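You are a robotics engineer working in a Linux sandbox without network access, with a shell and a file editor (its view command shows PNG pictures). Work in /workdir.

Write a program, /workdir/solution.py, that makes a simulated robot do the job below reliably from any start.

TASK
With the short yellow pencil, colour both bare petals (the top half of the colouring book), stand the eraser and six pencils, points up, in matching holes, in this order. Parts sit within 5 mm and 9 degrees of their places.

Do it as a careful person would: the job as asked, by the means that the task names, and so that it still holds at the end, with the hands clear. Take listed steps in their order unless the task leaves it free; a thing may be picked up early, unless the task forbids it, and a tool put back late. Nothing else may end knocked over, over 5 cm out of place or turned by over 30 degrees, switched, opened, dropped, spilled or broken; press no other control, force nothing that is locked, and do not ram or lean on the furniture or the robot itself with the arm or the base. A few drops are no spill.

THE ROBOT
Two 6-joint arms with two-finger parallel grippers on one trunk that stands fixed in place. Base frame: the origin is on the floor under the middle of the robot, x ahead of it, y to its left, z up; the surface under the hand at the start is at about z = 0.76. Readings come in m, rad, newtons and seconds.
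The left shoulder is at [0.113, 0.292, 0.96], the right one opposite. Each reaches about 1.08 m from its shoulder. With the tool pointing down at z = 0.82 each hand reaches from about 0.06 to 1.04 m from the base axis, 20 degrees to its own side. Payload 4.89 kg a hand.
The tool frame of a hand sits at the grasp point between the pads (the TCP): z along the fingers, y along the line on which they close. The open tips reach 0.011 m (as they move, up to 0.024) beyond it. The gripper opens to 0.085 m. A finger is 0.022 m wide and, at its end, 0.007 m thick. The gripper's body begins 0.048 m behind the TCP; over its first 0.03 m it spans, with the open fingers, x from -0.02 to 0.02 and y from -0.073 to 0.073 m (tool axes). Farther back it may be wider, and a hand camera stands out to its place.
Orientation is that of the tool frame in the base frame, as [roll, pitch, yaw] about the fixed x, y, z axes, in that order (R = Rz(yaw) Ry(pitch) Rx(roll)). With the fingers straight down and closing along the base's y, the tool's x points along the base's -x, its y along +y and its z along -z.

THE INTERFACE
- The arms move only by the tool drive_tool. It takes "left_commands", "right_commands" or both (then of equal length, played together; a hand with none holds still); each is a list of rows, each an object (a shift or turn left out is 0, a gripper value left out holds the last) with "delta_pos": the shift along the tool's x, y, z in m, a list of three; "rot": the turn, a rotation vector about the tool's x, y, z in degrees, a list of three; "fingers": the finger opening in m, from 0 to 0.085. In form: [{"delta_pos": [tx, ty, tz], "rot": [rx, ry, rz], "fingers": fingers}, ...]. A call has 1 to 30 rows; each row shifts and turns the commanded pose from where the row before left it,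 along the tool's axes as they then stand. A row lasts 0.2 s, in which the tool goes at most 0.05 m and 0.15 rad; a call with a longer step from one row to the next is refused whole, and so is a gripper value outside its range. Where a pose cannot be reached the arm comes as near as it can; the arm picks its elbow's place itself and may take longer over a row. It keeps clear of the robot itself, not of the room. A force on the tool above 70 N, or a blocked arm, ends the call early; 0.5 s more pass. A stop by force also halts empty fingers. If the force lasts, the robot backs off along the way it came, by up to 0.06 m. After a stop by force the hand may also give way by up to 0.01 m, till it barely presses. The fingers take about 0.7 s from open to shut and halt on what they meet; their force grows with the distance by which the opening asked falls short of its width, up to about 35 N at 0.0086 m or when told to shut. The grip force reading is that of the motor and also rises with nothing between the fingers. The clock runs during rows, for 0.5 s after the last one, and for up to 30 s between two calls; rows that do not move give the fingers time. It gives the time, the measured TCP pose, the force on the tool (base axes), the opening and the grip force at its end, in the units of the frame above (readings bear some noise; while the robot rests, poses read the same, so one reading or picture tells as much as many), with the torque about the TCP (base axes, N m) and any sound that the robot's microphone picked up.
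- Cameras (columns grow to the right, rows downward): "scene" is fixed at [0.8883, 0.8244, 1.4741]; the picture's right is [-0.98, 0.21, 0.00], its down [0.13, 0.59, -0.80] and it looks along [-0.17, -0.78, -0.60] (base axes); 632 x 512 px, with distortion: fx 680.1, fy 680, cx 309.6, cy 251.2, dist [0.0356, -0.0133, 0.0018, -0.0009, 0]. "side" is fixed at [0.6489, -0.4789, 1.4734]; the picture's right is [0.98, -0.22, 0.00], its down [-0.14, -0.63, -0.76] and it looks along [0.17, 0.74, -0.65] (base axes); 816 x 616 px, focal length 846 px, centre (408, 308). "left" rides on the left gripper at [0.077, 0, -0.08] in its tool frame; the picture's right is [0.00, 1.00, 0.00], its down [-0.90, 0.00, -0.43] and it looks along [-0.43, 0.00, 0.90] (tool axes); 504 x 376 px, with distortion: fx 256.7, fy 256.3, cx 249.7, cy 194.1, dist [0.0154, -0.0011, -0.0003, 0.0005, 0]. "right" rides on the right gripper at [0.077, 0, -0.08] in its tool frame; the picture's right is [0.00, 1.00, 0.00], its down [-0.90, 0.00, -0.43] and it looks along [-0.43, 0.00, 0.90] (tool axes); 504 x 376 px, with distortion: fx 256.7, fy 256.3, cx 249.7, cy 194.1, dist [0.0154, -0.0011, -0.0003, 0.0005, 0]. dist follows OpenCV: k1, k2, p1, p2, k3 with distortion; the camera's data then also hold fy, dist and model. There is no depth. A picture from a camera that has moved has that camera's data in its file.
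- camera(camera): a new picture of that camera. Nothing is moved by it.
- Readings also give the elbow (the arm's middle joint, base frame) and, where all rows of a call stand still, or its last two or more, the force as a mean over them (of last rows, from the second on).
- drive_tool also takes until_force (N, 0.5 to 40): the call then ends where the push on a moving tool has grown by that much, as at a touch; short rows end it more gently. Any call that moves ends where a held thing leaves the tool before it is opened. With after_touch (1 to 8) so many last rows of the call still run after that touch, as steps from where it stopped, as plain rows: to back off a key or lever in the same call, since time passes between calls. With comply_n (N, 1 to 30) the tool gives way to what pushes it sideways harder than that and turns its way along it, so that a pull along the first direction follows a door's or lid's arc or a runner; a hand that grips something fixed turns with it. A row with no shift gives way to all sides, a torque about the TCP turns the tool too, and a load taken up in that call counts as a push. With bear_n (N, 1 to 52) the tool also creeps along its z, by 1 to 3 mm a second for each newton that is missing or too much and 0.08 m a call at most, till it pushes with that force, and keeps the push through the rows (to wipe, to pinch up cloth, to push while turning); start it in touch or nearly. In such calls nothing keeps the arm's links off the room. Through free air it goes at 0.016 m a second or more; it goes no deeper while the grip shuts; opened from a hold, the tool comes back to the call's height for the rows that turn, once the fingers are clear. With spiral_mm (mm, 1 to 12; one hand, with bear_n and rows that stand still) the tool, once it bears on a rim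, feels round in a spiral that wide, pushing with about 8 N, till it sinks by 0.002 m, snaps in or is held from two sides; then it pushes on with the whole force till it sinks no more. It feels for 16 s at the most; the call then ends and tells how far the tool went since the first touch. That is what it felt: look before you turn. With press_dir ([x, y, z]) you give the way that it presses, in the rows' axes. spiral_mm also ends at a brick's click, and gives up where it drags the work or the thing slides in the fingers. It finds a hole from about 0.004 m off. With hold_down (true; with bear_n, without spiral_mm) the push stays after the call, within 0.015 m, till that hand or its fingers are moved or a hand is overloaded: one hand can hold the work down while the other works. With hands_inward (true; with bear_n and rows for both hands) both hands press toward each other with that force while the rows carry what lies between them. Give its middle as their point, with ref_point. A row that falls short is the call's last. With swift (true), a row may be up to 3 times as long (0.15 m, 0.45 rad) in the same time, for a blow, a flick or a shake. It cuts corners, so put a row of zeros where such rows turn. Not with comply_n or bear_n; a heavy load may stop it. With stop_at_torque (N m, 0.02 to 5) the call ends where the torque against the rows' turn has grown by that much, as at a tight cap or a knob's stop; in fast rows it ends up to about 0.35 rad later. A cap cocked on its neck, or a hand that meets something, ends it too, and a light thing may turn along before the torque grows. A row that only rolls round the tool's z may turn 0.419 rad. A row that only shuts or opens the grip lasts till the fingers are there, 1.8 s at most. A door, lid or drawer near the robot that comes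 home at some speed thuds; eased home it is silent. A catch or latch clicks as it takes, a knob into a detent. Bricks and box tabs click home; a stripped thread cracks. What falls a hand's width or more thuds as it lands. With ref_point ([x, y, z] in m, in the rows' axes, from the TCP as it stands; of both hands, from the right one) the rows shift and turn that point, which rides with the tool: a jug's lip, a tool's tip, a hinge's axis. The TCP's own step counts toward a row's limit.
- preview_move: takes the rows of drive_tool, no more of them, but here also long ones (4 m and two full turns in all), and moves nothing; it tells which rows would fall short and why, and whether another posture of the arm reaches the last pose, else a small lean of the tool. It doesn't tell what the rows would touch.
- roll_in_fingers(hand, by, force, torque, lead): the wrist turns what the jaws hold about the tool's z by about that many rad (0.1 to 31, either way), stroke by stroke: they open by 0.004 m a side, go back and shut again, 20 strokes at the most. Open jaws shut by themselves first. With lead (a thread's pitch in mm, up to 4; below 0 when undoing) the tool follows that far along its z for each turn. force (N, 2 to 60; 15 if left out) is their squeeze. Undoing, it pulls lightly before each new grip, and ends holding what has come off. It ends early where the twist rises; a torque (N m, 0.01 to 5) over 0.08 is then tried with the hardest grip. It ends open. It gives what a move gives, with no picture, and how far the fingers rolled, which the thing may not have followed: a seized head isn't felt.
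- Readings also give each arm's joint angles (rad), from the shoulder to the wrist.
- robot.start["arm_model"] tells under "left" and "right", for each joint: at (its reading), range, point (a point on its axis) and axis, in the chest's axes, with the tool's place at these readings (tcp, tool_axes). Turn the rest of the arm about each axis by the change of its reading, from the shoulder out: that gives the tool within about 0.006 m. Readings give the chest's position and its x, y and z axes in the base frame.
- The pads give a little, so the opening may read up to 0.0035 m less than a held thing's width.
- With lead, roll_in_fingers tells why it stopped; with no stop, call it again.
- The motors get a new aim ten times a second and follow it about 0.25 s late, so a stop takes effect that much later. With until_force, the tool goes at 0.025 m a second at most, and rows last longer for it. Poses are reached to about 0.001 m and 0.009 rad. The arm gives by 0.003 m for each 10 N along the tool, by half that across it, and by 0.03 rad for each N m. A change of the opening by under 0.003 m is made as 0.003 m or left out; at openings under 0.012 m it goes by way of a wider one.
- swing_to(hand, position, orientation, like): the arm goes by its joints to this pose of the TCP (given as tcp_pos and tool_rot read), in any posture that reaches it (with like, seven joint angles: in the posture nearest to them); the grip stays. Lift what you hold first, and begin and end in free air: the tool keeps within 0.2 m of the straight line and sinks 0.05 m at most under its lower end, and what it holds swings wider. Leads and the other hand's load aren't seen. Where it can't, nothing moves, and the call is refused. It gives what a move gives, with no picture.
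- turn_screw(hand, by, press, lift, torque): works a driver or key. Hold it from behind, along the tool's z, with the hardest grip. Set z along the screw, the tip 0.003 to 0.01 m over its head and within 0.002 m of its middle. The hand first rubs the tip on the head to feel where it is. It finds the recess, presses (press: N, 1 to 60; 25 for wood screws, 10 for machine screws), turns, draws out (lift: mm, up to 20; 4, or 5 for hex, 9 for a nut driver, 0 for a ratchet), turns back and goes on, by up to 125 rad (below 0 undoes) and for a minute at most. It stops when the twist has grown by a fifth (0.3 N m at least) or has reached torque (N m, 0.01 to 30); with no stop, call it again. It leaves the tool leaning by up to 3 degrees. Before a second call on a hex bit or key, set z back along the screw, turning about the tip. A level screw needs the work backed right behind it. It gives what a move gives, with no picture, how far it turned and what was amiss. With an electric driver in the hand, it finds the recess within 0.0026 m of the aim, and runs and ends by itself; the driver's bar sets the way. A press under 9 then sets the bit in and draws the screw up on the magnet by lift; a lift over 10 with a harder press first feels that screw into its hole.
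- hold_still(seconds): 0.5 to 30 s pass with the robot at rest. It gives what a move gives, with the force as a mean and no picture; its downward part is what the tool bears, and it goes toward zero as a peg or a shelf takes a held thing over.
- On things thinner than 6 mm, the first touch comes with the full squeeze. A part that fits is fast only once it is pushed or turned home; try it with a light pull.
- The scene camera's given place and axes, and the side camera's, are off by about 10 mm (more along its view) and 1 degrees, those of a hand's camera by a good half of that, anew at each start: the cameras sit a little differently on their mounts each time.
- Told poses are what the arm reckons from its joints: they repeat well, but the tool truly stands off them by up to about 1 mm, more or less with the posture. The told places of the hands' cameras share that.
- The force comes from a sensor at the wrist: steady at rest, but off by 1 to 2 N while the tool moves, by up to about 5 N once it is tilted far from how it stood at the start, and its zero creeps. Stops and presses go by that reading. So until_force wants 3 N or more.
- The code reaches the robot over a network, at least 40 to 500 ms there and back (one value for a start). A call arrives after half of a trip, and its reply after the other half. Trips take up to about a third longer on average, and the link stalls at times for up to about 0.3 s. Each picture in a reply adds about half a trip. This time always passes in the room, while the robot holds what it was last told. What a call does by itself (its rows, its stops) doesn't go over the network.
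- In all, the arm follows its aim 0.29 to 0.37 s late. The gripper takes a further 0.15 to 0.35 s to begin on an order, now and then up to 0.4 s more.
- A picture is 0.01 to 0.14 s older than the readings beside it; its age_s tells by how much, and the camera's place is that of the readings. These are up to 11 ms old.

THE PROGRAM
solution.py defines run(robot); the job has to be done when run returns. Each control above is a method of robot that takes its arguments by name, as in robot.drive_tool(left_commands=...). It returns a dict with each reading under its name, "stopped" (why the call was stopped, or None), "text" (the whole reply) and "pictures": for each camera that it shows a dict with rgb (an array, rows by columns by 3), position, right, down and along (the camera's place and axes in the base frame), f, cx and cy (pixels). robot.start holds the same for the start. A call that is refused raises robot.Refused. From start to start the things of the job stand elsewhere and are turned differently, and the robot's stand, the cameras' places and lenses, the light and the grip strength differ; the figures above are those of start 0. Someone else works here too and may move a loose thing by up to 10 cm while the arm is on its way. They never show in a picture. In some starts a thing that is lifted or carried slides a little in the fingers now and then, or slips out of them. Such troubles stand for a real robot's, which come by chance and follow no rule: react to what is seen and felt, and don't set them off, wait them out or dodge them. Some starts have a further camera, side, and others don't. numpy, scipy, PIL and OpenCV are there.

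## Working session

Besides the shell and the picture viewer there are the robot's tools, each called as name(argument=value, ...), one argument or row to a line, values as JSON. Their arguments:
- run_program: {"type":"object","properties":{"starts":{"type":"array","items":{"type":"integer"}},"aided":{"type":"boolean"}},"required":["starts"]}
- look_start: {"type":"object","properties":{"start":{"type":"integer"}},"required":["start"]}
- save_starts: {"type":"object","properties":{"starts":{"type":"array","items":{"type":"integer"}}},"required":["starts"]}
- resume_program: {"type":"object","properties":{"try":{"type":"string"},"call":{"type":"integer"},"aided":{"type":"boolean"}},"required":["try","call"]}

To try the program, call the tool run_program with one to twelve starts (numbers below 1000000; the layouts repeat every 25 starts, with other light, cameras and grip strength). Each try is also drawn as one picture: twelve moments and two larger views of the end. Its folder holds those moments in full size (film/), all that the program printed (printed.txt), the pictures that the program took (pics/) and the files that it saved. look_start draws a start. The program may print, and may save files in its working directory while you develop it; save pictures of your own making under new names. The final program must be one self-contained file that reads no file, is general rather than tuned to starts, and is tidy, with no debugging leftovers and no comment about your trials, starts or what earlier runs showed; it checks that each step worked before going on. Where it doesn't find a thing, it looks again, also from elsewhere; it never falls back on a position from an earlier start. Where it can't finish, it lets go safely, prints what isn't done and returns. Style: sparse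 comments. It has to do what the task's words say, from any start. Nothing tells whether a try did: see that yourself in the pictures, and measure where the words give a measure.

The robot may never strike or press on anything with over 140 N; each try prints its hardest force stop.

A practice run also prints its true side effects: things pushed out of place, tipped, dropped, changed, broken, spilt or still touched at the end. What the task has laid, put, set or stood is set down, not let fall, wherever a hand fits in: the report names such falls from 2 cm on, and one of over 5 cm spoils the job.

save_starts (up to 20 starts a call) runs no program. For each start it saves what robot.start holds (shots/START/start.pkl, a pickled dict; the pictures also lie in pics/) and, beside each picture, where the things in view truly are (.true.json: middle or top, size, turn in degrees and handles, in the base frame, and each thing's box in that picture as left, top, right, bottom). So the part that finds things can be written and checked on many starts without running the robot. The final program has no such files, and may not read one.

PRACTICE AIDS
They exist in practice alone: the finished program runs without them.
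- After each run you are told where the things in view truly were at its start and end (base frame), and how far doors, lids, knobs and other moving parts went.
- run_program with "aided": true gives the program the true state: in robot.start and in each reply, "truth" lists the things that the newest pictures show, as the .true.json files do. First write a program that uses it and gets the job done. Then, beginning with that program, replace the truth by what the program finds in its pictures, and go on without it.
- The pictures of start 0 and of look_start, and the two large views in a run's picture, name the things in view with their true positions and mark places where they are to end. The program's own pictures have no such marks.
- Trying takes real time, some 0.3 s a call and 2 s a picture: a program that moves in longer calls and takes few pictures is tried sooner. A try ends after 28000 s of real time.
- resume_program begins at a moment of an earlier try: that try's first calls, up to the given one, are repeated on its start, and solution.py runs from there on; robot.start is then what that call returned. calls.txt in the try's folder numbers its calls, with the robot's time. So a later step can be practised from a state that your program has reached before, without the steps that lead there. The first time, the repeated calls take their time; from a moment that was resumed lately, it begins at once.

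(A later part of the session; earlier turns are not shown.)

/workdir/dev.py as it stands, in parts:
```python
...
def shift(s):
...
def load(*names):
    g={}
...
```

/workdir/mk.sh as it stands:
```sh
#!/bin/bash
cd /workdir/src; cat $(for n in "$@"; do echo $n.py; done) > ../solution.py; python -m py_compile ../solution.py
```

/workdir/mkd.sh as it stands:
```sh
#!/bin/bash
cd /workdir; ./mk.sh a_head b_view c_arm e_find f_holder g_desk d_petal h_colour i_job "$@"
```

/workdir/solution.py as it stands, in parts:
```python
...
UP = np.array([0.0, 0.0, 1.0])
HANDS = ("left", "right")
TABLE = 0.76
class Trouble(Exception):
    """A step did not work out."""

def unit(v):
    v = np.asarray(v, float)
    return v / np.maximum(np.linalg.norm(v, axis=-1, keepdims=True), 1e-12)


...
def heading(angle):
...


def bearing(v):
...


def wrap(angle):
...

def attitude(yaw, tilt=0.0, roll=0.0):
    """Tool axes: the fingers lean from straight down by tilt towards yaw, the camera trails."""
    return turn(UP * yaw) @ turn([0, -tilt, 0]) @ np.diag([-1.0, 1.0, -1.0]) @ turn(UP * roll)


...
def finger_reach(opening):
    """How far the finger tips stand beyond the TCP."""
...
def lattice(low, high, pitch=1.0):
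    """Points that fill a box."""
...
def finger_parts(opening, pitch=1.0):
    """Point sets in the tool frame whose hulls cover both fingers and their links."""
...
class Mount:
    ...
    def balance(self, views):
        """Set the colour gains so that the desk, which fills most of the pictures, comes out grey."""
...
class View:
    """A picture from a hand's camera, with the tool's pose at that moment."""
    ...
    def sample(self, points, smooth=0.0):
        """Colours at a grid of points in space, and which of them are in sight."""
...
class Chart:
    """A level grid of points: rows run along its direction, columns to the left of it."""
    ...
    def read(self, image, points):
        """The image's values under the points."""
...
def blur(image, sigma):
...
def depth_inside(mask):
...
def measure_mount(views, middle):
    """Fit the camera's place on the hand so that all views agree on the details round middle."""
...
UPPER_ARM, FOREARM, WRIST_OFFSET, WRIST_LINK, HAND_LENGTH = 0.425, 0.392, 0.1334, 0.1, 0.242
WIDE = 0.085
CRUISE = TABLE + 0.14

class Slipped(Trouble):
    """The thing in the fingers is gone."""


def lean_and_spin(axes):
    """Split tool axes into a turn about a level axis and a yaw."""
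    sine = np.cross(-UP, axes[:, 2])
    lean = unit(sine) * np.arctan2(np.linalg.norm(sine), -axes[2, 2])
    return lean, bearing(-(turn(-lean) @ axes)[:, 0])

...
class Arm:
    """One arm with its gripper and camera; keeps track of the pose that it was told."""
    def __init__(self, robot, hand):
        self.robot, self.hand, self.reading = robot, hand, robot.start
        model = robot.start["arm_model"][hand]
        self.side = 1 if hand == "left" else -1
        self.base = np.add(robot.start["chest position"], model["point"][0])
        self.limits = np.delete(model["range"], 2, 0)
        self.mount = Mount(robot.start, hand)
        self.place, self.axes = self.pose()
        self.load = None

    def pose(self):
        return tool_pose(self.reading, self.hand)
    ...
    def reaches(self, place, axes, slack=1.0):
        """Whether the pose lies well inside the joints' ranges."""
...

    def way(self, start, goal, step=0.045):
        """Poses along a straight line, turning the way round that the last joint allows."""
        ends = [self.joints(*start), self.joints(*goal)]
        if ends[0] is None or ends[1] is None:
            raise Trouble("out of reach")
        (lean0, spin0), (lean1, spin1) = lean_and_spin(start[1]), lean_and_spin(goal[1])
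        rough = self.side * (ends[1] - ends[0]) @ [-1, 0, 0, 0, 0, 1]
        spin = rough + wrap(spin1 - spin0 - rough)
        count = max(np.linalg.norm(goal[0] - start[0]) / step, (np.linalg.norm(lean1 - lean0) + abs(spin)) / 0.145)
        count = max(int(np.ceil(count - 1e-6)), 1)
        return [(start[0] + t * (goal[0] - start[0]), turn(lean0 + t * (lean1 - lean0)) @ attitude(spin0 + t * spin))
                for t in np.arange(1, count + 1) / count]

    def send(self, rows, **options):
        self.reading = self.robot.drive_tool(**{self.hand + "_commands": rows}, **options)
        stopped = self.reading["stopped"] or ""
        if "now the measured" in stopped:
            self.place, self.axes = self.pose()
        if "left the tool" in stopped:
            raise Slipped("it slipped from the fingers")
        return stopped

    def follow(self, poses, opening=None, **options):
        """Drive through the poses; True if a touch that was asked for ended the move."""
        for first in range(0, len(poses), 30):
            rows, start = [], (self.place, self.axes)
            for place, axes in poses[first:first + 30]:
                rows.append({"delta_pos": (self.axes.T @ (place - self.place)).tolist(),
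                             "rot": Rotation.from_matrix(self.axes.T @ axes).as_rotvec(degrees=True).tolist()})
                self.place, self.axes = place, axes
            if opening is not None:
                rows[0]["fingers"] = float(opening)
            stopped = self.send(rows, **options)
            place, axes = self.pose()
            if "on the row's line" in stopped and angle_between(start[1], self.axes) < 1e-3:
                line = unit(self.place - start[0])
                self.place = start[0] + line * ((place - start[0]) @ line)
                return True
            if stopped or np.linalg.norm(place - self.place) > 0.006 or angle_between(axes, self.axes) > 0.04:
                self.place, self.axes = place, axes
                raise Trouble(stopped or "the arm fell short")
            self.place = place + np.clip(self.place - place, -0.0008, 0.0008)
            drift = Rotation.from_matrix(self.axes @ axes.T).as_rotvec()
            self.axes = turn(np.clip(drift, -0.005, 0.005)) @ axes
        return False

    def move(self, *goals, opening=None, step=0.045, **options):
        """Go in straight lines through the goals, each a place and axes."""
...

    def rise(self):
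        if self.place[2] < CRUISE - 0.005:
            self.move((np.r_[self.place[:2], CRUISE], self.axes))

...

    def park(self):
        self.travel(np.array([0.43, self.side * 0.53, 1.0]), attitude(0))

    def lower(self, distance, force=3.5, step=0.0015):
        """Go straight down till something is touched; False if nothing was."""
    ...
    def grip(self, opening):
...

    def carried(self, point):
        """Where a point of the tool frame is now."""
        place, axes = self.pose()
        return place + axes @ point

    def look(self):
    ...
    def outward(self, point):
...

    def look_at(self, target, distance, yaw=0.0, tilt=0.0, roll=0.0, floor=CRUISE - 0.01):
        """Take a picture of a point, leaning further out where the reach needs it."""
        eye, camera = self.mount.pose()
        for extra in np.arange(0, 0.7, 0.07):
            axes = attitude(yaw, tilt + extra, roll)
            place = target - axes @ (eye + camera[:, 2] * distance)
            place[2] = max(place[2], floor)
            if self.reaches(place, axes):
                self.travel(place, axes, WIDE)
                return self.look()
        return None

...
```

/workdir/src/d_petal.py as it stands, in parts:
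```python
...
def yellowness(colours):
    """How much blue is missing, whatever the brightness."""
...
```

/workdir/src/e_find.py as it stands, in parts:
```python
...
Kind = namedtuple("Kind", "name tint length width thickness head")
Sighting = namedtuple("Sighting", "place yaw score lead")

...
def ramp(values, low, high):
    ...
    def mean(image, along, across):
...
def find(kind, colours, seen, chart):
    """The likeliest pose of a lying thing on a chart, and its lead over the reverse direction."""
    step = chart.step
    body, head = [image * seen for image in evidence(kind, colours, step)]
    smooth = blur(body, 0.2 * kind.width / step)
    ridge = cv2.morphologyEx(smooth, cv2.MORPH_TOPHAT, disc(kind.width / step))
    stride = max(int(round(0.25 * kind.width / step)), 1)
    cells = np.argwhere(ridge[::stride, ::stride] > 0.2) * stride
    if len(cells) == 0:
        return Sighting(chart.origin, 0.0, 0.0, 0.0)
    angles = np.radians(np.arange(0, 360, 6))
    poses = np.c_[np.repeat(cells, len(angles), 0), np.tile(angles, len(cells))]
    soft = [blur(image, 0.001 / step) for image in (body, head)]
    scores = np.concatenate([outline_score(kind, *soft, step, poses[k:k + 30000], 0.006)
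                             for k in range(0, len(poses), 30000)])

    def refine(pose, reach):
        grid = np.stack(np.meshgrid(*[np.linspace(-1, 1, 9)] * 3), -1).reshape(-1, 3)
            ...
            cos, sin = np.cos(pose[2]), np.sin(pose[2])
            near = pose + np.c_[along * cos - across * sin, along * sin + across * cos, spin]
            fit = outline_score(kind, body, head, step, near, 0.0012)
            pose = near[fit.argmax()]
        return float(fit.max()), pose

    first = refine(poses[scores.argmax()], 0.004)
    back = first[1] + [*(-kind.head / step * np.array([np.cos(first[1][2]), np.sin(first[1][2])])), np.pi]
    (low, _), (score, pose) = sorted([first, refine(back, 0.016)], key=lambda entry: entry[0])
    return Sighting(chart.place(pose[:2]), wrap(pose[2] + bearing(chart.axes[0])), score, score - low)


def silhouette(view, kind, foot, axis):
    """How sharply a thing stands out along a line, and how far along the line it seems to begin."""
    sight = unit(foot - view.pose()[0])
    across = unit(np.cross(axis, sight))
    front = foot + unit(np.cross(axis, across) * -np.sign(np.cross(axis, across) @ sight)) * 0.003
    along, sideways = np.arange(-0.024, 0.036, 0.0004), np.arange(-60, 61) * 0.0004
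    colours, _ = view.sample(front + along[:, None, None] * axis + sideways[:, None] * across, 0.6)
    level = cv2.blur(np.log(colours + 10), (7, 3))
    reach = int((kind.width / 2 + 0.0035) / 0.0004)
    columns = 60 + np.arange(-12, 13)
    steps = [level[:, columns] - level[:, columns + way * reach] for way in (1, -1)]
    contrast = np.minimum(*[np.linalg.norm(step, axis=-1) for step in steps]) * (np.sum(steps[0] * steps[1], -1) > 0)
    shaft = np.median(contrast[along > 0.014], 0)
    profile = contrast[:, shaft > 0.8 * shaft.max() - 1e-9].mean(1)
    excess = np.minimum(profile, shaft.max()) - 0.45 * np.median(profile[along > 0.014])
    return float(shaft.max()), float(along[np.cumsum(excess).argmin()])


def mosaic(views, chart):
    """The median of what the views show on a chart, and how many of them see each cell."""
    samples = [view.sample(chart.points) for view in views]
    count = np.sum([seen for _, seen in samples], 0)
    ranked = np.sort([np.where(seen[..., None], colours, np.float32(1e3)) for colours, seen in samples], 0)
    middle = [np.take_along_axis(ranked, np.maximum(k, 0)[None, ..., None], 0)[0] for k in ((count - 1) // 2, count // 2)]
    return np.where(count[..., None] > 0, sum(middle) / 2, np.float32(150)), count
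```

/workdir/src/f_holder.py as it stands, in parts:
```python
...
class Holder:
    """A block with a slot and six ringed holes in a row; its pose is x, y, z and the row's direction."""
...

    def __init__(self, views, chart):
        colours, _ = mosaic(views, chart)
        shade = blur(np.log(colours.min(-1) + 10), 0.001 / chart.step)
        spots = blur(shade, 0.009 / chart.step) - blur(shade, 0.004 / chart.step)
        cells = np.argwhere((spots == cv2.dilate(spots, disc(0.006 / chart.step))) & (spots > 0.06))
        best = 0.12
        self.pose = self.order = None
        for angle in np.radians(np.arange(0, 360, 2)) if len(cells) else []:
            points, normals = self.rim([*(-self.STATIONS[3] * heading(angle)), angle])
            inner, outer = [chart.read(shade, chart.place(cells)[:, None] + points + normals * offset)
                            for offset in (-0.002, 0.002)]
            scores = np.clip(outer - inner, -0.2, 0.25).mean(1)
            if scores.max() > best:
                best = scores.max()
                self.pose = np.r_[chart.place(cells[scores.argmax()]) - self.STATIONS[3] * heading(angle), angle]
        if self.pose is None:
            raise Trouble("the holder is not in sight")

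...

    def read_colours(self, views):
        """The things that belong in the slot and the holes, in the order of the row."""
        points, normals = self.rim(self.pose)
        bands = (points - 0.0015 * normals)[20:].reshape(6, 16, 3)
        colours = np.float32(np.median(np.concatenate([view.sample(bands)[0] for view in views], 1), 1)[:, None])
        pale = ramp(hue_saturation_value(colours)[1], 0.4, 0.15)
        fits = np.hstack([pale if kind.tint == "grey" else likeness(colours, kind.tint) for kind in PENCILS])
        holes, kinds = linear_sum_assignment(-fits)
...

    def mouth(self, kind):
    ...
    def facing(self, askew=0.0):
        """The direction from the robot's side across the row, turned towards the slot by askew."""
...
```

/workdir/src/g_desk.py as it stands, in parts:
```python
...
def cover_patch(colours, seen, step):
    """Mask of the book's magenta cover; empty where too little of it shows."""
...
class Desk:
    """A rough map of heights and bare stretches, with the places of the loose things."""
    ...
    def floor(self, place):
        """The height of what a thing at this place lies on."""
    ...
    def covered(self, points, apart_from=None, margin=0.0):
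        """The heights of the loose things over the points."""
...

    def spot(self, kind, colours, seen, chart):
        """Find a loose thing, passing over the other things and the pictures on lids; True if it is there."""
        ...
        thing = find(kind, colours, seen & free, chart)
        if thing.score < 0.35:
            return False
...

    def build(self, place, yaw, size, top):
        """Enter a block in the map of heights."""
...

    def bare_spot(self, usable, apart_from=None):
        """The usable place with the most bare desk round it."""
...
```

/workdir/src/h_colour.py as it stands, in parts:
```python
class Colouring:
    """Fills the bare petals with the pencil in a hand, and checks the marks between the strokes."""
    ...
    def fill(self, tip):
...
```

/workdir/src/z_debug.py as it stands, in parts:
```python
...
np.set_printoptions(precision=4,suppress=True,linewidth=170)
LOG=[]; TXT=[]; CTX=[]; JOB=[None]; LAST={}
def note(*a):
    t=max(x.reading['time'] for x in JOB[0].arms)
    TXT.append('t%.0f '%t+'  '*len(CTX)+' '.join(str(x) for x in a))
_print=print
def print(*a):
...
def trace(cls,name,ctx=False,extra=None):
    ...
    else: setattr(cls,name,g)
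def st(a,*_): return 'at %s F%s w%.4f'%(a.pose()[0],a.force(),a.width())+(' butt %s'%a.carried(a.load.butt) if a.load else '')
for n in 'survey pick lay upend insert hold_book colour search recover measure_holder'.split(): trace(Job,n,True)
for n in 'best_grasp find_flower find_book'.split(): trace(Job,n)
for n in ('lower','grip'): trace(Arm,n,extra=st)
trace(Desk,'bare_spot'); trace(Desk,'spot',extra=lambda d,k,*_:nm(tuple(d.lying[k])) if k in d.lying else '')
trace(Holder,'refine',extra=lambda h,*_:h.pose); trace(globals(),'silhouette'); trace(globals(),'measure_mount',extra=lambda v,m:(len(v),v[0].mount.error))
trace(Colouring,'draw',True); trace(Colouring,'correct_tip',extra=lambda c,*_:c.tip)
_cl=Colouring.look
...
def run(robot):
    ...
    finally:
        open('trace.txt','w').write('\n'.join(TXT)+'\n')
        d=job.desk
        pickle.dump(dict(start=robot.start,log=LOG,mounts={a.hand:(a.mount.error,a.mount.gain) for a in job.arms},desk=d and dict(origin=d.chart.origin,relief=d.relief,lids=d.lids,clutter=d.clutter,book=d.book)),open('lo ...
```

```bash
cd /workdir; cat > ed1.py <<'E'
import re
def sub(f,a,b,n=1):
    s=open(f'src/{f}.py').read(); assert s.count(a)>=1,(f,a); assert n==0 or s.count(a)==n,(f,a,s.count(a)); open(f'src/{f}.py','w').write(s.replace(a,b))
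def between(f,a,b,new):
    s=open(f'src/{f}.py').read(); i=s.index(a); j=s.index(b,i) if b else len(s); open(f'src/{f}.py','w').write(s[:i]+new+s[j:])
E
cat > ed.py <<'E'
from ed1 import *
# arm
sub('c_arm','''class Slipped(Trouble):
    """The thing in the fingers is gone."""


''','')
sub('c_arm','''        self.load = None

    def pose''','''        self.load = self.page = None

    def pose''')
sub('c_arm','''    def way(self''','''    def gets_down_to(self, place, axes, slack=1.0):
        return self.reaches(place, axes, slack) and self.reaches(np.r_[place[:2], CRUISE], axes, slack)

    def way(self''')
sub('c_arm','''        if "left the tool" in stopped:
            raise Slipped("it slipped from the fingers")
''','''        if self.load and ("left the tool" in stopped or self.width() < 0.003):
            kind, self.load = self.load.kind, None
            self.place, self.axes = self.pose()
            raise Slipped(kind, self.place)
''')
sub('c_arm','if opening is not None:','if opening and not self.load:')
sub('c_arm','-0.0008, 0.0008','-0.0013, 0.0013')
between('c_arm','    def rise(self','    def park','''    def clear_height(self, axes):
        """The TCP's height at which the hand and its load pass over the things on the desk."""
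        return CRUISE + (max(-(axes @ self.load.butt)[2] - 0.025, 0) if self.load else 0)

    def rise(self):
        height = self.clear_height(self.axes)
        if self.place[2] < height - 0.005:
            self.move((np.r_[self.place[:2], height], self.axes))

    def travel(self, place, axes, opening=None):
        """Rise, cross over and come down to the pose."""
        self.rise()
        height = self.clear_height(axes)
        above = [(np.r_[place[:2], height], axes)] if place[2] < height else []
        self.move(*above, (place, axes), opening=opening)

''')
sub('c_arm','''    def carried(''','''    def release(self, opening):
        self.load = None
        self.grip(opening)

    def carried(''')
sub('c_arm',', roll=0.0, floor=CRUISE - 0.01):',', roll=0.0):')
sub('c_arm','max(place[2], floor)','max(place[2], CRUISE - 0.01)')
sub('a_head','''def unit(v)''','''class Slipped(Trouble):
    """A thing is gone from the fingers."""

    def __init__(self, kind, place):
        super().__init__(f"the {kind.name} slipped from the fingers")
        self.kind, self.place = kind, place


def unit(v)''')
# find
sub('e_find','"place yaw score lead"','"place yaw score", defaults=[1.0]')
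sub('e_find','chart, and its lead over the reverse direction.','chart.')
sub('e_find','0.0, 0.0, 0.0)','0.0, 0.0)')
sub('e_find','(low, _), (score, pose) = sorted([first, refine(back, 0.016)], key=lambda entry: entry[0])','score, pose = max(first, refine(back, 0.016), key=lambda entry: entry[0])')
sub('e_find','score, score - low)','score)')
sub('e_find','def silhouette(view, kind, foot, axis):','def silhouette(view, kind, foot, axis, depth=0.007):')
sub('e_find','@ sight)) * 0.003','@ sight)) * depth / 2')
between('e_find','    samples = [view.sample(chart.points) for view in views]',None,'''    stack, unseen = np.empty((*chart.shape, 3, len(views)), np.uint16), 60000
    for k, view in enumerate(views):
        colours, seen = view.sample(chart.points)
        stack[..., k] = np.where(seen[..., None], 16 * colours, unseen)
    count = (stack[..., 0, :] < unseen).sum(-1)
    stack.sort(-1)
    middle = [np.take_along_axis(stack, np.maximum(k, 0)[..., None, None], -1)[..., 0] / np.float32(32)
              for k in ((count - 1) // 2, count // 2)]
    return np.where(count[..., None] > 0, sum(middle), np.float32(150)), count
''')
# holder
sub('f_holder','''    def __init__(self, views, chart):
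        colours, _''','''    def __init__(self):
        self.pose = self.order = None
        self.lost = True

    def locate(self, views, middle, size):
        """Find the rough pose by the row of dark spots."""
        chart = Chart([*middle[:2], TABLE + self.HEIGHT], size, 0.0015)
        colours, _''')
sub('f_holder','''        best = 0.12
        self.pose = self.order = None
''','''        best = least = 0.12
''')
sub('f_holder','if self.pose is None:','if best == least:')
sub('f_holder','''    def read_colours''','''    def track(self, view):
        """Bring the pose up to date from one view; False if the holder is no longer near it."""
        before = self.pose
        if self.refine([view]) < 0.35:
            poses = before + np.insert(lattice([-0.008, -0.008, -0.008], [0.008, 0.008, 0.008], 0.002), 2, 0, 1) * [1, 1, 1, 15]
            points, normals = np.moveaxis([self.rim(pose) for pose in poses], 1, 0)
            inner, outer = [np.log(view.sample(points + normals * offset, 1)[0].min(-1) + 10) for offset in (-0.002, 0.002)]
            self.pose = poses[np.clip(outer - inner, -0.2, 0.25).mean(1).argmax()]
            if self.refine([view]) < 0.3:
                self.pose, self.lost = before, True
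        return not self.lost

    def read_colours''')
# desk
sub('g_desk','def spot(self, kind, colours, seen, chart):','def spot(self, kind, colours, seen, chart, least=0.35):')
sub('g_desk','thing.score < 0.35','thing.score < least')
between('g_desk','    def bare_spot',None,'''    def bare_spots(self, near, apart_from=None):
        """Places with bare desk round them, the roomy and near ones first."""
        taken = self.clutter | (self.covered(self.chart.points, apart_from, 0.005) > 0)
        room = depth_inside(~taken)[::8, ::8].ravel() * self.chart.step
        places = self.chart.points[::8, ::8].reshape(-1, 3)
        merit = np.minimum(room, 0.09) - 0.1 * np.linalg.norm(places - near, axis=1)
        return [places[k] for k in np.argsort(-merit) if room[k] > 0.05]
''')
E
python ed.py
cat > src/i_job.py <<'E'


# ---------------------------------------------------------------- the job

Grasp = namedtuple("Grasp", "offset spin tilt")
Load = namedtuple("Load", "kind butt axis")

SLANT = np.radians(45)
GRASPS = [Grasp(offset, spin, np.radians(tilt)) for offset in (0, -0.01, 0.01, -0.02, 0.02, -0.03)
          for spin in (0, np.pi) for tilt in (0, -20, 20, -35, 35)]
DRAWING_GRASP = Grasp(YELLOW.length / 2 - 0.03, np.pi, 0.0)

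# distance, and yaw, tilt and roll in degrees, of the views round the book
ORBIT = ((0.26, 0, 0, 0), (0.26, 25, 20, -50), (0.26, 0, 25, -105), (0.25, 0, 30, 0), (0.26, -25, 20, 50),
         (0.26, 0, 25, 105))
# aims of the views over the desk, from the book
SWEEP = {"right": ((-0.08, 0.08), (-0.21, 0.03), (-0.21, -0.13), (-0.06, -0.08)),
         "left": ((-0.07, 0.08), (0.03, 0.15), (0.05, 0.24), (0.03, 0.33), (-0.08, 0.2), (-0.09, 0.34),
                  (-0.1, 0.48), (-0.22, 0.56), (-0.23, 0.42), (-0.23, 0.28), (-0.22, 0.14))}


def gap_for(kind):
    """The opening with which the fingers go down beside a thing."""
    return 0.036 if kind is ERASER else 0.016


def head_grasp(kind):
    """The slanting grasp from which a thing can be turned upright."""
    return Grasp(kind.length / 2 - (0.013 if kind is ERASER else 0.026), 0.0, -SLANT)


def grasp_pose(kind, thing, grasp):
    """The tool's pose with the lowest edge of the pads on the ground beside the thing."""
    axes = attitude(thing.yaw + grasp.spin, grasp.tilt)
    point = thing.place + heading(thing.yaw) * grasp.offset - UP * kind.thickness / 2
    return point - axes @ [0.011 * np.sign(grasp.tilt), 0, finger_reach(gap_for(kind))], axes


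def lying_at(kind, spot, yaw):
    return Sighting(spot + UP * kind.thickness / 2, yaw)


def laying_pose(load, thing):
    """The tool's pose that makes its load lie like that."""
    kind, butt, axis = load
    axes = attitude(thing.yaw + np.pi * (axis[0] > 0), np.arctan(axis[2] / -axis[0]))
    return thing.place - axes @ (butt + axis * kind.length / 2), axes


def hand_points(opening):
    body = lattice([-0.022, -0.073, -0.09], [0.022, 0.073, -0.055], 0.008)
    camera = lattice([0.064, -0.025, -0.118], [0.105, 0.025, -0.079], 0.008)
    return np.vstack(finger_parts(opening, 0.005) + [body, camera])


class Job:
    def __init__(self, robot):
        self.robot = robot
        self.left, self.right = self.arms = [Arm(robot, hand) for hand in HANDS]
        self.holder = Holder()
        self.book = self.desk = self.stage = self.colouring = None
        self.coloured, self.stood = False, []
        self.last_seen, self.failed, self.searches = {}, [], 0

    def succeeds(self, step, *args):
        try:
            step(*args)
            return True
        except (Trouble, self.robot.Refused) as trouble:
            print(f"{step.__name__}: {trouble}")
            if isinstance(trouble, Slipped):
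                self.last_seen[trouble.kind] = np.r_[trouble.place[:2], TABLE]
            return False

    def attempt(self, tries, step, *args):
        for _ in range(tries):
            if self.succeeds(step, *args):
                return True
            self.clear_hands()
        return False

    def clear_hands(self):
        """Bring the hands up and put down whatever they hold."""
        for step in (Arm.rise, self.unload):
            for arm in self.arms:
                any(self.succeeds(step, arm) for _ in range(3))

    def use(self, arm):
        """Take the other arm out of this one's way."""
        other = self.right if arm is self.left else self.left
        if other.side * other.place[1] < 0.5 or other.place[2] < 0.98:
            other.park()
        return arm

    # looking

    def find_book(self):
        chart = Chart([0.75, 0, TABLE], (0.9, 1.2), 0.003)

        def views():
            for arm in (self.right, self.left):
                yield View(self.robot.start["pictures"][arm.hand], arm.mount, WIDE)
            for arm, y in ((self.right, -0.15), (self.right, -0.4), (self.left, 0.15)):
                self.use(arm).travel(np.array([0.55, y, 1.06]), attitude(0), WIDE)
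                yield arm.look()

        for view in views():
            view.mount.balance([view])
            cover = cover_patch(*view.sample(chart.points), chart.step)
            if cover.any():
                return chart.points[cover].mean(0)
        raise Trouble("the book is not in sight")

    def sweep(self, arm):
        """Views over the desk, from other places with each search."""
        nudge = np.array([-0.03 * (self.searches % 2), -0.03 * (self.searches % 3), 0])
        aims = [self.book + [x, y, 0] + nudge for x, y in SWEEP[arm.hand]]
        return [view for aim in aims if (view := self.use(arm).look_at(aim, 0.3, np.radians(-10)))]

    def survey(self):
        """Measure both cameras on the book's print, then map the desk and find everything."""
        self.book = self.find_book()
        views = []
        for arm in (self.right, self.left):
            own = []
            for distance, *angles in ORBIT:
                yaw, tilt, roll = np.radians(angles) * [-arm.side, 1, -arm.side]
                view = self.use(arm).look_at(self.book, distance, arm.outward(self.book) + yaw, tilt, roll)
                own += [view] if view else []
                if view and not views and len(own) == 1:
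                    chart = Chart(self.book, (0.4, 0.4), 0.003)
                    cover = cover_patch(*view.sample(chart.points), chart.step)
                    self.book = chart.points[cover].mean(0) if cover.any() else self.book
            own += self.sweep(arm)
            arm.mount.balance(own)
            miss, details = measure_mount(own, self.book)
            if miss > 0.6:
                raise Trouble("the camera's pictures do not agree")
            arm.page = float(np.median(details[:, 2]))
            views += own
        self.searches += 1
        middle = self.book + [-0.08, 0.23, 0]
        self.holder.locate(views, middle, Desk.SIZE)
        views += self.measure_holder()
        self.desk = Desk(views, middle, (self.left.page + self.right.page) / 2)
        self.desk.build(self.holder.pose[:3], self.holder.pose[3], Holder.SIZE, self.holder.pose[2])
        self.take_stock(views, [ERASER] + sorted(PENCILS, key=lambda kind: kind.tint == "grey"))
        self.colouring = Colouring(self.right, self.find_flower(views))

    def measure_holder(self):
        holder, views = self.holder, []
        for distance, yaw, tilt in ((0.19, 10, 8), (0.18, -30, 10), (0.17, -5, 30)):
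            view = self.use(self.left).look_at(holder.pose[:3], distance, holder.facing() + np.radians(yaw),
                                               np.radians(tilt))
            views += [view] if view else []
        if holder.refine(views) < 0.3:
            raise Trouble("the holder's holes are unclear")
        holder.order, holder.lost = holder.order or holder.read_colours(views), False
        return views

    def find_holder_again(self):
        holder = self.holder
        self.searches += 1
        holder.locate(self.sweep(self.left), holder.pose[:3], (0.4, 0.4))
        self.measure_holder()
        self.desk.build(holder.pose[:3], holder.pose[3], Holder.SIZE, holder.pose[2])
        for kind in self.stood:
            self.map_standing(kind)

    def map_standing(self, kind):
        top = self.holder.pose[2] - Holder.DEPTH + kind.length
        self.desk.build(self.holder.mouth(kind), self.holder.facing(), (kind.width + 0.002, kind.thickness + 0.002), top)

    def take_stock(self, views, kinds):
        chart = Chart(self.desk.chart.points.mean((0, 1)) + UP * 0.0045, Desk.SIZE, 0.00125)
        colours, count = mosaic(views, chart)
        return all([self.desk.spot(kind, colours, count > 0, chart, 0.18) for kind in kinds])

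    def find_flower(self, views):
        chart = Chart([*self.book[:2], self.right.page], (0.26, 0.26), 0.001)
        colours, count = mosaic(views, chart)
        yellow = ramp(yellowness(colours), 0.2, 0.5) * (count > 0) * (self.desk.covered(chart.points, None, 0.005) == 0)
        yellow = blur(yellow, 8)
        if yellow.max() < 0.25:
            raise Trouble("the flower is not in sight")
        return chart.place(np.unravel_index(yellow.argmax(), yellow.shape))

    def sight(self, kind, view, near):
        """Look for a lying thing in one picture, at the height that it turns out to have."""
        for size in (0.3, 0.14):
            chart = Chart([*near[:2], self.desk.floor(near) + kind.thickness / 2], (size, size), size / 400 + 0.0002)
            if view is None or not self.desk.spot(kind, *view.sample(chart.points), chart):
                self.desk.lying.pop(kind, None)
                return False
            near = self.desk.lying[kind].place
        return True

    def locate(self, kind):
        """Where a thing lies; if that is not known, look round its last place, then over the whole desk."""
        near = self.last_seen.pop(kind, None)
        if kind not in self.desk.lying and near is not None:
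            arm = self.use(self.left if self.left.reaches(near + UP * 0.14, attitude(0)) else self.right)
            self.sight(kind, arm.look_at(near, 0.27, arm.outward(near)), near)
        if kind not in self.desk.lying:
            self.searches += 1
            if not self.take_stock(self.sweep(self.left) + self.sweep(self.right), [kind]):
                raise Trouble(f"the {kind.name} is not in sight")
        self.last_seen[kind] = self.desk.lying[kind].place
        return self.desk.lying[kind]

    # moving lying things

    def failures(self, arm, kind):
        """The grasps that have failed on the thing where it now lies."""
        return [grasp for hand, place, grasp in self.failed
                if hand is arm and np.linalg.norm(place - self.desk.lying[kind].place) < 0.01]

    def best_grasp(self, arm, kind, grasps):
        """The reachable grasp with the most room round the hand, or None."""
        thing, obstacles, points = self.desk.lying[kind], self.desk.obstacles(kind), hand_points(gap_for(kind))
        costs = {}
        for grasp in grasps:
            place, axes = grasp_pose(kind, thing, grasp)
            if -kind.length / 2 + 0.01 < grasp.offset < kind.length / 2 - 0.012 and arm.gets_down_to(place, axes):
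                wrist = place - HAND_LENGTH * axes[:, 2]
                rearward = (wrist - self.holder.pose[:3]) @ heading(self.holder.facing())
                costs[grasp] = (self.desk.crowding(obstacles, place + points @ axes.T)
                                + 40 * abs(grasp.offset) + 2.5 * abs(grasp.tilt) + 8 * ramp(rearward, -0.12, 0.0)
                                + 0.15 * abs(wrap(thing.yaw + grasp.spin - arm.outward(place)))
                                + sum(2.5 + 3 * (grasp == other) for other in self.failures(arm, kind)
                                      if other.offset == grasp.offset))
        return min(costs, key=costs.get, default=None)

    def pick(self, arm, kind, grasps, hover=CRUISE):
        """Look at a lying thing from above, feel down beside it and take it."""
        if arm.load:
            raise Trouble("the hand is not free")
        for _ in range(4):
            expected, grasp = self.locate(kind), self.best_grasp(arm, kind, grasps)
            if grasp is None:
                raise Trouble(f"no way to take the {kind.name}")
            place, axes = grasp_pose(kind, expected, grasp)
            self.use(arm).travel(np.r_[place[:2], hover], axes, WIDE)
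            if not self.sight(kind, arm.look(), expected.place):
                raise Trouble(f"the {kind.name} was not there")
            thing = self.locate(kind)
            if np.linalg.norm(thing.place - expected.place) < 0.008 and abs(wrap(thing.yaw - expected.yaw)) < 0.2:
                break
        else:
            raise Trouble(f"the {kind.name} does not keep its place")

        place, axes = grasp_pose(kind, thing, grasp)
        arm.move((np.r_[place[:2], hover], axes), opening=gap_for(kind))
        self.failed.append((arm, thing.place, grasp))
        touched = arm.lower(hover - place[2] - 0.03, step=0.005) or arm.lower(0.04, step=0.0017)
        if not touched or arm.place[2] - place[2] > 0.0055:
            raise Trouble(f"no room beside the {kind.name}")
        lift = 0.0012 * (kind is ERASER)
        if lift:
            arm.shift(UP * lift)
        width = arm.grip(0)
        del self.desk.lying[kind]
        if not kind.width - 0.004 < width < kind.width + 0.002:
            arm.grip(gap_for(kind))
            raise Trouble(f"missed the {kind.name}")
        butt = axes.T @ (thing.place - heading(thing.yaw) * kind.length / 2 - place - UP * lift)
        arm.load = Load(kind, butt * [1, 0, 1], axes.T @ heading(thing.yaw))
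        arm.shift(UP * 0.012, step=0.006)
        self.failed.pop()

    def lay(self, arm, thing):
        """Set the held thing down flat, by touch."""
        kind, (place, axes) = arm.load.kind, laying_pose(arm.load, thing)
        self.use(arm).travel(place + UP * 0.025, axes)
        if not arm.lower(0.035, step=0.002):
            raise Trouble("the desk was not felt")
        if arm.place[2] > place[2] + 0.005:
            arm.lower(arm.place[2] - place[2] + 0.002, force=10)
        self.desk.lying[kind] = thing
        arm.release(gap_for(kind))
        arm.shift(UP * 0.03, step=0.015)

    def pass_on(self, arm, taker, grasp):
        """Lay the held thing on a bare spot from which the taker can grasp it."""
        kind, now = arm.load.kind, bearing(arm.axes @ arm.load.axis)
        for spot in self.desk.bare_spots(arm.place):
            for turned in (0, 1, -1, 2, -2, 3):
                thing = lying_at(kind, spot, now + turned)
                if taker.gets_down_to(*grasp_pose(kind, thing, grasp), 2) and arm.gets_down_to(*laying_pose(arm.load, thing), 2):
                    return self.lay(arm, thing)
        raise Trouble("no bare spot within reach")

    def unload(self, arm):
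        if arm.load and arm is self.left and arm.gets_down_to(*laying_pose(arm.load, self.staged(arm.load.kind))):
            self.lay(arm, self.staged(arm.load.kind))
        elif arm.load:
            self.pass_on(arm, self.left, GRASPS[0])

    # colouring

    def hold_book(self):
        """Press on the cover with two spread finger tips, clear of the loose things and of the flower."""
        arm, desk, flower = self.left, self.desk, self.colouring.middle
        obstacles, points = desk.obstacles(None), hand_points(0.06)
        margin = depth_inside(desk.book) * desk.chart.step
        options = []
        for point in desk.chart.points[::5, ::5][margin[::5, ::5] > 0.02]:
            if point[1] < flower[1] + 0.085:
                continue
            for askew in (-0.2, 0.2, -0.6):
                axes = attitude(arm.outward(point) + askew, np.radians(22))
                place = np.r_[point[:2], arm.page] - axes @ [0.011, 0, finger_reach(0.06)]
                tips = point + np.outer([0.034, -0.034], axes[:, 1])
                if desk.chart.read(margin, tips).min() > 0.008 and arm.reaches(place, axes):
                    crowding = desk.crowding(obstacles, place + UP * 0.002 + points @ axes.T)
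                    options.append((crowding + 20 * abs(point[1] - flower[1] - 0.11) + 10 * abs(point[0] - flower[0] + 0.08)
                                    + abs(askew + 0.2), place, axes))
        for _, place, axes in sorted(options, key=lambda option: option[0])[::4][:4]:
            arm.travel(np.r_[place[:2], CRUISE], axes, 0.06)
            touched = arm.lower(CRUISE - place[2] - 0.015, step=0.005) or arm.lower(0.025, force=5, step=0.002)
            if touched and arm.place[2] < place[2] + 0.004:
                arm.send([{}] * 5, bear_n=15, hold_down=True, press_dir=(axes.T @ -UP).tolist())
                arm.place, arm.axes = arm.pose()
                return
        raise Trouble("no place to hold the book")

    def suits_drawing(self):
        """Whether the yellow pencil lies flat and free for the grip that drawing needs."""
        thing = self.locate(YELLOW)
        place, axes = grasp_pose(YELLOW, thing, DRAWING_GRASP)
        ends = [self.desk.floor(thing.place + way * heading(thing.yaw) * YELLOW.length / 2) for way in (1, -1)]
        crowding = self.desk.crowding(self.desk.obstacles(YELLOW), place + hand_points(gap_for(YELLOW)) @ axes.T)
        return (ends[0] == ends[1] and crowding < 1 and self.right.gets_down_to(place, axes, 1.5)
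                and DRAWING_GRASP not in self.failures(self.right, YELLOW))

    def colour(self):
        arm = self.right
        if not self.suits_drawing():
            helper = self.left if self.best_grasp(self.left, YELLOW, GRASPS) else arm
            self.pick(helper, YELLOW, GRASPS)
            self.pass_on(helper, arm, DRAWING_GRASP)
        self.pick(arm, YELLOW, [DRAWING_GRASP])
        tip = arm.load.butt + arm.load.axis * YELLOW.length
        arm.travel(self.colouring.middle + [-0.02, -0.03, 0.14], attitude(self.colouring.yaw, Colouring.LEAN))
        self.hold_book()
        try:
            self.colouring.fill(tip)
            self.coloured = True
        finally:
            self.left.grip(0.064)

    # standing things in the holder

    def staged(self, kind, spot=None):
        """How a thing is to lie for being turned upright."""
        if spot is None:
            spot = self.stage = self.choose_stage(kind)
        return lying_at(kind, spot, self.left.outward(spot) + np.radians(45 if kind is ERASER else -10))

    def choose_stage(self, held):
        """A bare spot with reach and room for all the turns of the hand."""
        arm, obstacles = self.left, self.desk.obstacles(held)

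        def suits(spot, kind):
            thing = self.staged(kind, spot)
            place, axes = grasp_pose(kind, thing, head_grasp(kind))
            turns = (axes, attitude(thing.yaw, SLANT), attitude(arm.outward(spot) - SLANT, SLANT),
                     attitude(thing.yaw + np.pi, 0.6), attitude(thing.yaw + np.pi, -0.6))
            return (all(arm.gets_down_to(place, other, 1.3) for other in turns)
                    and self.desk.crowding(obstacles, place + hand_points(WIDE) @ axes.T + UP * 0.005) == 0)

        for spot in self.desk.bare_spots(self.holder.pose[:3], held):
            if suits(spot, ERASER) and suits(spot, YELLOW):
                return spot
        raise Trouble("no bare spot to work on")

    def upend(self, kind, yaw):
        """Take a thing by its head end, stand it on the desk and take it anew with a firm grip."""
        arm = self.left
        self.pick(arm, kind, [head_grasp(kind)], TABLE + 0.09)
        by_corners, butt = arm.width() > 0.0074, arm.load.butt
        arm.shift(UP * 0.04)
        axes = attitude(yaw, SLANT)
        arm.move((self.stage + UP * 0.04 - axes @ butt, axes))
        self.check_load(arm, arm.look())
        arm.shift(-UP * 0.025, step=0.015)
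        if not arm.lower(0.025, force=3, step=0.001):
            raise Trouble(f"the {kind.name} did not meet the desk")
        foot = arm.carried(butt)
        foot[2] = np.clip(foot[2], TABLE - 0.001, TABLE + 0.001)
        arm.release(gap_for(kind) + 0.003)
        if kind is ERASER:
            arm.shift(-heading(yaw) * 0.04 + UP * 0.03)
            axes = attitude(yaw - np.pi / 2, np.radians(40))
            place = foot + UP * 0.056 - axes @ [0, 0, 0.014]
            arm.move((arm.place + UP * 0.04, axes), (place - axes[:, 2] * 0.04, axes), opening=0.03)
            arm.move((place, axes))
        else:
            axes = attitude(yaw - np.radians(30) * by_corners, SLANT)
            place = foot + UP * (kind.length - 0.024) - axes @ [-0.0053, 0, 0.0188]
            arm.move((place, axes), step=0.003)
        seen, _ = silhouette(arm.look(), kind, foot, UP)
        width = arm.grip(0) if seen > 0.1 else 0.0
        if not kind.thickness - 0.004 < width < kind.thickness + 0.002:
            arm.grip(gap_for(kind) + 0.003)
            arm.shift(-heading(bearing(axes[:, 2])) * 0.03)
            raise Trouble(f"the {kind.name} did not stay upright")
        arm.load = Load(kind, axes.T @ (foot - arm.pose()[0]) * [1, 0, 1], axes.T @ UP)

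    def check_load(self, arm, view):
        kind, butt, axis = arm.load
        depth = kind.width if arm.width() < kind.thickness else kind.thickness
        seen, offset = silhouette(view, kind, arm.carried(butt), arm.pose()[1] @ axis, depth)
        if seen > 0.25 and abs(offset + 0.0005) > 0.004:
            raise Trouble(f"the {kind.name} has shifted in the fingers")

    def feel_in(self, kind):
        """Touch the holder here and there, wherever the hole is likeliest, till the held thing sinks into it."""
        arm, holder, butt = self.left, self.holder, self.left.load.butt
        yaw, tilt = (holder.facing(), np.radians(40)) if kind is ERASER else (holder.facing(np.radians(35)), SLANT)
        offsets = Chart(np.zeros(3), (0.008, 0.008), 0.0002).points
        odds = np.exp(-np.linalg.norm(offsets, axis=-1) / 0.0006)

        def over(point, touch=0):
            axes = attitude(yaw + 0.01 * np.sin(2.4 * touch), tilt)
            return holder.mouth(kind) + point - axes @ butt, axes

        def sunk():
            return holder.pose[2] - arm.carried(butt)[2]

        for touch in range(24):
            aim = offsets[np.unravel_index(blur(odds, 2).argmax(), odds.shape)]
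            if touch % 6 == 0:
                arm.move(over(UP * 0.035)) if touch else arm.travel(*over(UP * 0.035))
                view = arm.look()
                if not holder.track(view):
                    raise Trouble("the holder is not where it was")
                self.check_load(arm, view)
                arm.move(over(aim + UP * 0.01, touch), step=0.015)
            else:
                arm.move(over(aim + UP * (arm.place + arm.axes @ butt - holder.mouth(kind))[2], touch))
            arm.lower(0.045, step=0.0013)
            if 0.004 < sunk() < 0.022:
                arm.lower(Holder.DEPTH - sunk(), force=8, step=0.0013)
            if 0.02 < sunk() < Holder.DEPTH + 0.005:
                return
            missed = np.linalg.norm((offsets + holder.mouth(kind) - arm.carried(butt))[..., :2], axis=-1)
            odds *= 1 - 0.9 * np.exp(-(missed / 0.0005) ** 4)
            arm.shift(UP * (max(sunk(), 0) + 0.003), step=0.01)
        raise Trouble(f"the {kind.name} did not go into its hole")

    def insert(self, kind):
        arm, holder = self.left, self.holder
        self.feel_in(kind)
        self.last_seen[kind] = holder.mouth(kind) * [1, 1, 0] + UP * TABLE
        arm.release(0.022 if kind is ERASER else 0.012)
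        back = -arm.axes[:, 2] * 0.05 if kind is ERASER else UP * 0.005 - heading(bearing(arm.axes[:, 2])) * 0.03
        arm.shift(back, step=0.015)
        if silhouette(arm.look(), kind, holder.mouth(kind), UP)[0] < 0.1:
            raise Trouble(f"the {kind.name} does not stand in its hole")
        self.stood.append(kind)
        self.map_standing(kind)

    def stow(self, kind):
        arm = self.left
        if self.holder.lost:
            self.find_holder_again()
        thing, staged = self.locate(kind), self.staged(kind)
        if np.linalg.norm(thing.place - staged.place) > 0.02 or abs(wrap(thing.yaw - staged.yaw)) > 0.25:
            if not self.best_grasp(arm, kind, GRASPS):
                self.pick(self.right, kind, GRASPS)
                self.unload(self.right)
            self.pick(arm, kind, GRASPS)
            self.lay(arm, staged)
        self.upend(kind, staged.yaw)
        self.insert(kind)

    def review(self):
        """Look along the whole row and strike off what does not stand in it."""
        holder = self.holder
        view = self.use(self.left).look_at(holder.pose[:3], 0.2, holder.facing(), np.radians(25))
        if view and holder.track(view):
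            self.stood = [kind for kind in self.stood if silhouette(view, kind, holder.mouth(kind), UP)[0] > 0.1]

    def run(self):
        if self.attempt(3, self.survey):
            for _ in range(8):
                if not self.coloured:
                    self.succeeds(self.colour)
                    self.clear_hands()
            for tries in (8, 3):
                for kind in self.holder.order:
                    if kind not in self.stood:
                        self.attempt(tries, self.stow, kind)
                self.attempt(1, self.review)
                if len(self.stood) == len(self.holder.order):
                    break
        for arm in self.arms:
            self.attempt(2, arm.park)
        missing = [] if self.coloured else ["colouring the petals"]
        missing += [f"standing the {kind.name}" for kind in [ERASER] + PENCILS if kind not in self.stood]
        print("Not done: " + ", ".join(missing) if missing else "Done.")


def run(robot):
    Job(robot).run()
E
python - <<'E'
from ed1 import *
sub('z_debug',"'survey pick lay upend insert hold_book colour search recover measure_holder'","'survey pick lay upend insert hold_book colour find_holder_again take_stock review measure_holder'")
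sub('z_debug',"'best_grasp find_flower find_book'","'best_grasp find_flower find_book choose_stage'")
sub('z_debug',"trace(Desk,'bare_spot'); ","")
sub('z_debug',"LOG=[]; TXT=[];","""class Log:
    n=0
    def append(s,e): s.n+=1; pickle.dump(e,open('log.pkl','ab'))
    def __len__(s): return s.n
LOG=Log(); TXT=[];""")
sub('z_debug',"        pickle.dump(dict(start=robot.start,log=LOG,","        pickle.dump(dict(start=robot.start,")
sub('z_debug',"open('log.pkl','wb'))","open('end.pkl','wb'))")
sub('z_debug',"+(' butt %s'%a.carried(a.load.butt) if a.load else '')","+(' butt %s'%a.carried(a.load.butt) if a.load else '')+(' PROBE %s'%np.round(1000*(a.carried(a.load.butt)-JOB[0].holder.mouth(a.load.kind)),1) if a.load and CTX and CTX[-1].startswith('insert') else '')")
sub('z_debug',"    TXT.append('t%.0f '%t+'  '*len(CTX)+' '.join(str(x) for x in a))","    TXT.append('t%.0f '%t+'  '*len(CTX)+' '.join(str(x) for x in a)); open('trace.txt','a').write(TXT[-1]+'\\n')")
sub('z_debug',"        open('trace.txt','w').write('\\n'.join(TXT)+'\\n')\n","")
sub('z_debug',"trace(Colouring,'draw',True)","trace(Colouring,'draw',True); trace(Holder,'track')")
E
cat >> dev.py <<'E'
def readlog(run):
    L=[]; f=open(f'/workdir/runs/{run}/log.pkl','rb')
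    while True:
        try: L.append(pickle.load(f))
        except EOFError: return L
E
./mkd.sh z_debug; python -m pyflakes solution.py 2>/dev/null | head; free -m
```

```text
               total        used        free      shared  buff/cache   available
Mem:            3984         268        3807          13          65        3716
Swap:              0           0           0
```

```bash
cd /workdir; cat >> dev.py <<'E'
import os
def rebuild(m,run):
    """Job after the survey, from a debug log."""
    if os.path.exists(f'/workdir/runs/{run}/end.pkl'): D=pickle.load(open(f'/workdir/runs/{run}/end.pkl','rb')); L=readlog(run)
    else: D=pickle.load(open(f'/workdir/runs/{run}/log.pkl','rb')); L=D['log']
    class R: start=D['start']; Refused=KeyError
    job=m.Job(R())
    for a in job.arms: a.mount.error,a.mount.gain=D['mounts'][a.hand]; a.mount.measured=True; a.page=0.7647
    arms=dict(zip(m.HANDS,job.arms))
    job.view=lambda k: m.View(L[k][3],arms[L[k][1]].mount,L[k][4]); job.log=L
    job.views=[job.view(k) for k,e in enumerate(L) if e[0]=='view' and e[2].startswith('survey')]
    tr=open(f'/workdir/runs/{run}/trace.txt').read()
    job.book=np.array(tr.split('measure_mount [')[1].split(']')[0].split(),float)
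    return job
def finish(m,job):
    middle=job.book+[-0.08,0.23,0]; h=job.holder
    h.locate(job.views[:-3],middle,m.Desk.SIZE); h.refine(job.views[-3:]); h.order=h.read_colours(job.views[-3:]); h.lost=False
    job.desk=m.Desk(job.views,middle,0.7647); job.desk.build(h.pose[:3],h.pose[3],h.SIZE,h.pose[2])
    job.take_stock(job.views,[m.ERASER]+sorted(m.PENCILS,key=lambda k:k.tint=='grey'))
    job.colouring=m.Colouring(job.right,job.find_flower(job.views))
ALL='a_head b_view c_arm e_find f_holder g_desk d_petal h_colour i_job'.split()
E
cat > t17.py <<'E'
from dev import *
import time,resource
m=load(*ALL)
for run in ('015_start0','015_start1'):
    job=rebuild(m,run); t=time.time(); finish(m,job); print(run,time.time()-t,job.holder.pose,{k.tint:round(v.score,2) for k,v in job.desk.lying.items()})
    t=time.time(); print('stage',[job.staged(k) for k in (m.ERASER,m.YELLOW)],time.time()-t)
    job.lay=lambda arm,thing: print('lay',arm.hand,thing)
    for arm,taker,g in ((job.left,job.right,m.DRAWING_GRASP),(job.right,job.left,m.GRASPS[0])):
        th=job.desk.lying[m.YELLOW]; gr=job.best_grasp(job.left,m.YELLOW,m.GRASPS)
        if arm is job.right: th=m.lying_at(m.YELLOW,job.colouring.middle,3.0); gr=m.DRAWING_GRASP
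        arm.place,arm.axes=m.grasp_pose(m.YELLOW,th,gr); arm.load=m.Load(m.YELLOW,arm.axes.T@(th.place-m.heading(th.yaw)*0.044-arm.place),arm.axes.T@m.heading(th.yaw))
        t=time.time(); job.pass_on(arm,taker,g); print(time.time()-t)
    p0=job.holder.pose.copy()
    for k,e in enumerate(job.log):
        if e[0]=='view' and e[2].startswith('insert') and e[6]:
            out=[]
            for d in ([0,0,0,0],[0.005,-0.004,0,0.05],[0.05,0.02,0,0.3],[0,0.02,0,0]):
                job.holder.pose=p0+d; job.holder.lost=False; t=time.time(); ok=job.holder.track(job.view(k)); out.append((ok,np.round((job.holder.pose-p0)[[0,1,3]]*[1000,1000,57],1).tolist()) if ok else None)
            print(k,e[2],out,round(time.time()-t,2))
print(resource.getrusage(0).ru_maxrss/1e3)
E
python t17.py
```

```text
015_start0 20.955451726913452 [1.0118 0.1832 0.7983 1.5701] {'sleeve': 0.74, 'orange': 1.26, 'blue': 0.46, 'green': 1.0, 'red': 1.09, 'yellow': 1.19, 'grey': 0.6}
stage [Sighting(place=array([0.5905, 0.3118, 0.766 ]), yaw=np.float64(0.5840552079782384), score=1.0), Sighting(place=array([0.5905, 0.3118, 0.7635]), yaw=np.float64(-0.37587588061864274), score=1.0)] 0.16035151481628418
lay left Sighting(place=array([0.5745, 0.2798, 0.7635]), yaw=np.float64(3.101592653589793), score=1.0)
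0.02034902572631836
lay right Sighting(place=array([ 0.6705, -0.0402,  0.7635]), yaw=np.float64(3.0), score=1.0)
0.011706829071044922
127 insert sleeve [(True, [-0.2, 0.1, 0.0]), (True, [-0.1, 0.2, 0.0]), None, (True, [-0.2, 20.1, 0.1])] 0.04
134 insert orange [(True, [0.3, -0.0, -0.2]), (True, [0.2, -0.0, -0.2]), None, (True, [0.2, 20.1, -0.5])] 0.04
141 insert grey [(True, [-0.0, 0.0, -0.2]), (True, [-0.1, 0.1, -0.2]), None, (True, [-0.0, 20.2, -0.4])] 0.04
148 insert blue [(True, [0.3, -0.2, -0.2]), (True, [1.6, -0.8, 1.8]), None, (True, [0.3, 19.8, -0.6])] 0.04
155 insert green [(True, [-1.5, 0.1, 1.0]), (True, [-1.5, 0.0, 1.0]), None, (True, [-1.9, 19.9, 0.9])] 0.04
162 insert red [(True, [-1.5, -0.2, 1.1]), (True, [-1.5, -0.1, 1.2]), None, (True, [-2.0, 19.8, 0.9])] 0.04
169 insert yellow [(True, [-1.9, 0.3, 0.9]), (True, [-1.9, 0.4, 1.0]), None, (True, [-2.3, 20.4, 0.9])] 0.04
015_start1 18.87055993080139 [ 0.9116 -0.0175  0.7988  1.5713] {'sleeve': 0.97, 'orange': 1.0, 'blue': 0.89, 'green': 1.05, 'red': 1.0, 'yellow': 1.17, 'grey': 0.68}
stage [Sighting(place=array([ 0.4958, -0.0497,  0.766 ]), yaw=np.float64(-0.03731423831842984), score=1.0), Sighting(place=array([ 0.4958, -0.0497,  0.7635]), yaw=np.float64(-0.9972453269153111), score=1.0)] 0.06186723709106445
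lay left Sighting(place=array([ 0.5118, -0.1777,  0.7635]), yaw=np.float64(2.1233951023931947), score=1.0)
0.011563539505004883
lay right Sighting(place=array([ 0.5758, -0.2577,  0.7635]), yaw=np.float64(3.0), score=1.0)
0.010308265686035156
82 insert sleeve [(True, [-0.2, -0.2, -0.0]), (True, [-0.3, -0.2, 0.1]), None, (True, [-0.2, 19.6, 0.5])] 0.04
89 insert orange [(True, [0.2, 0.3, -0.6]), (True, [0.2, 0.3, -0.6]), None, (True, [0.3, 20.1, -1.2])] 0.04
96 insert grey [(True, [-4.3, -4.3, -2.8]), (True, [-4.4, -4.3, -2.6]), None, (True, [-3.4, 15.5, -2.8])] 0.19
101 insert grey [(True, [-4.4, -4.6, -2.7]), (True, [-4.3, -4.6, -2.7]), None, (True, [-3.5, 15.4, -3.0])] 0.19
106 insert grey [(True, [-4.3, -4.8, -2.7]), (True, [-4.3, -4.7, -2.7]), None, (True, [-3.4, 15.1, -2.8])] 0.19
111 insert grey [(True, [-4.3, -4.9, -2.8]), (True, [-4.4, -4.7, -2.8]), None, (True, [-3.6, 15.2, -3.2])] 0.19
118 insert blue [(True, [-4.5, -4.6, -2.4]), (True, [-4.4, -4.7, -2.5]), None, (True, [-3.6, 15.2, -2.8])] 0.2
123 insert blue [(True, [-4.7, -4.6, -2.3]), (True, [-4.7, -4.6, -2.4]), None, (True, [-3.9, 15.3, -2.5])] 0.2
128 insert blue [(True, [-4.6, -4.9, -2.5]), (True, [-4.4, -5.1, -2.6]), None, (True, [-3.8, 15.0, -2.8])] 0.19
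133 insert blue [(True, [-2.6, -3.5, -2.1]), (True, [-3.3, -3.2, -2.9]), None, (True, [-0.7, 16.5, -0.4])] 0.06
253 insert red [(True, [-2.2, -3.2, -1.8]), (True, [-3.1, -3.0, -3.1]), None, (True, [-2.0, 16.7, -2.7])] 0.05
260 insert yellow [(True, [-2.1, -2.9, -1.3]), (True, [-3.4, -2.8, -3.0]), None, (True, [-2.3, 17.1, -3.2])] 0.2
418.664
```

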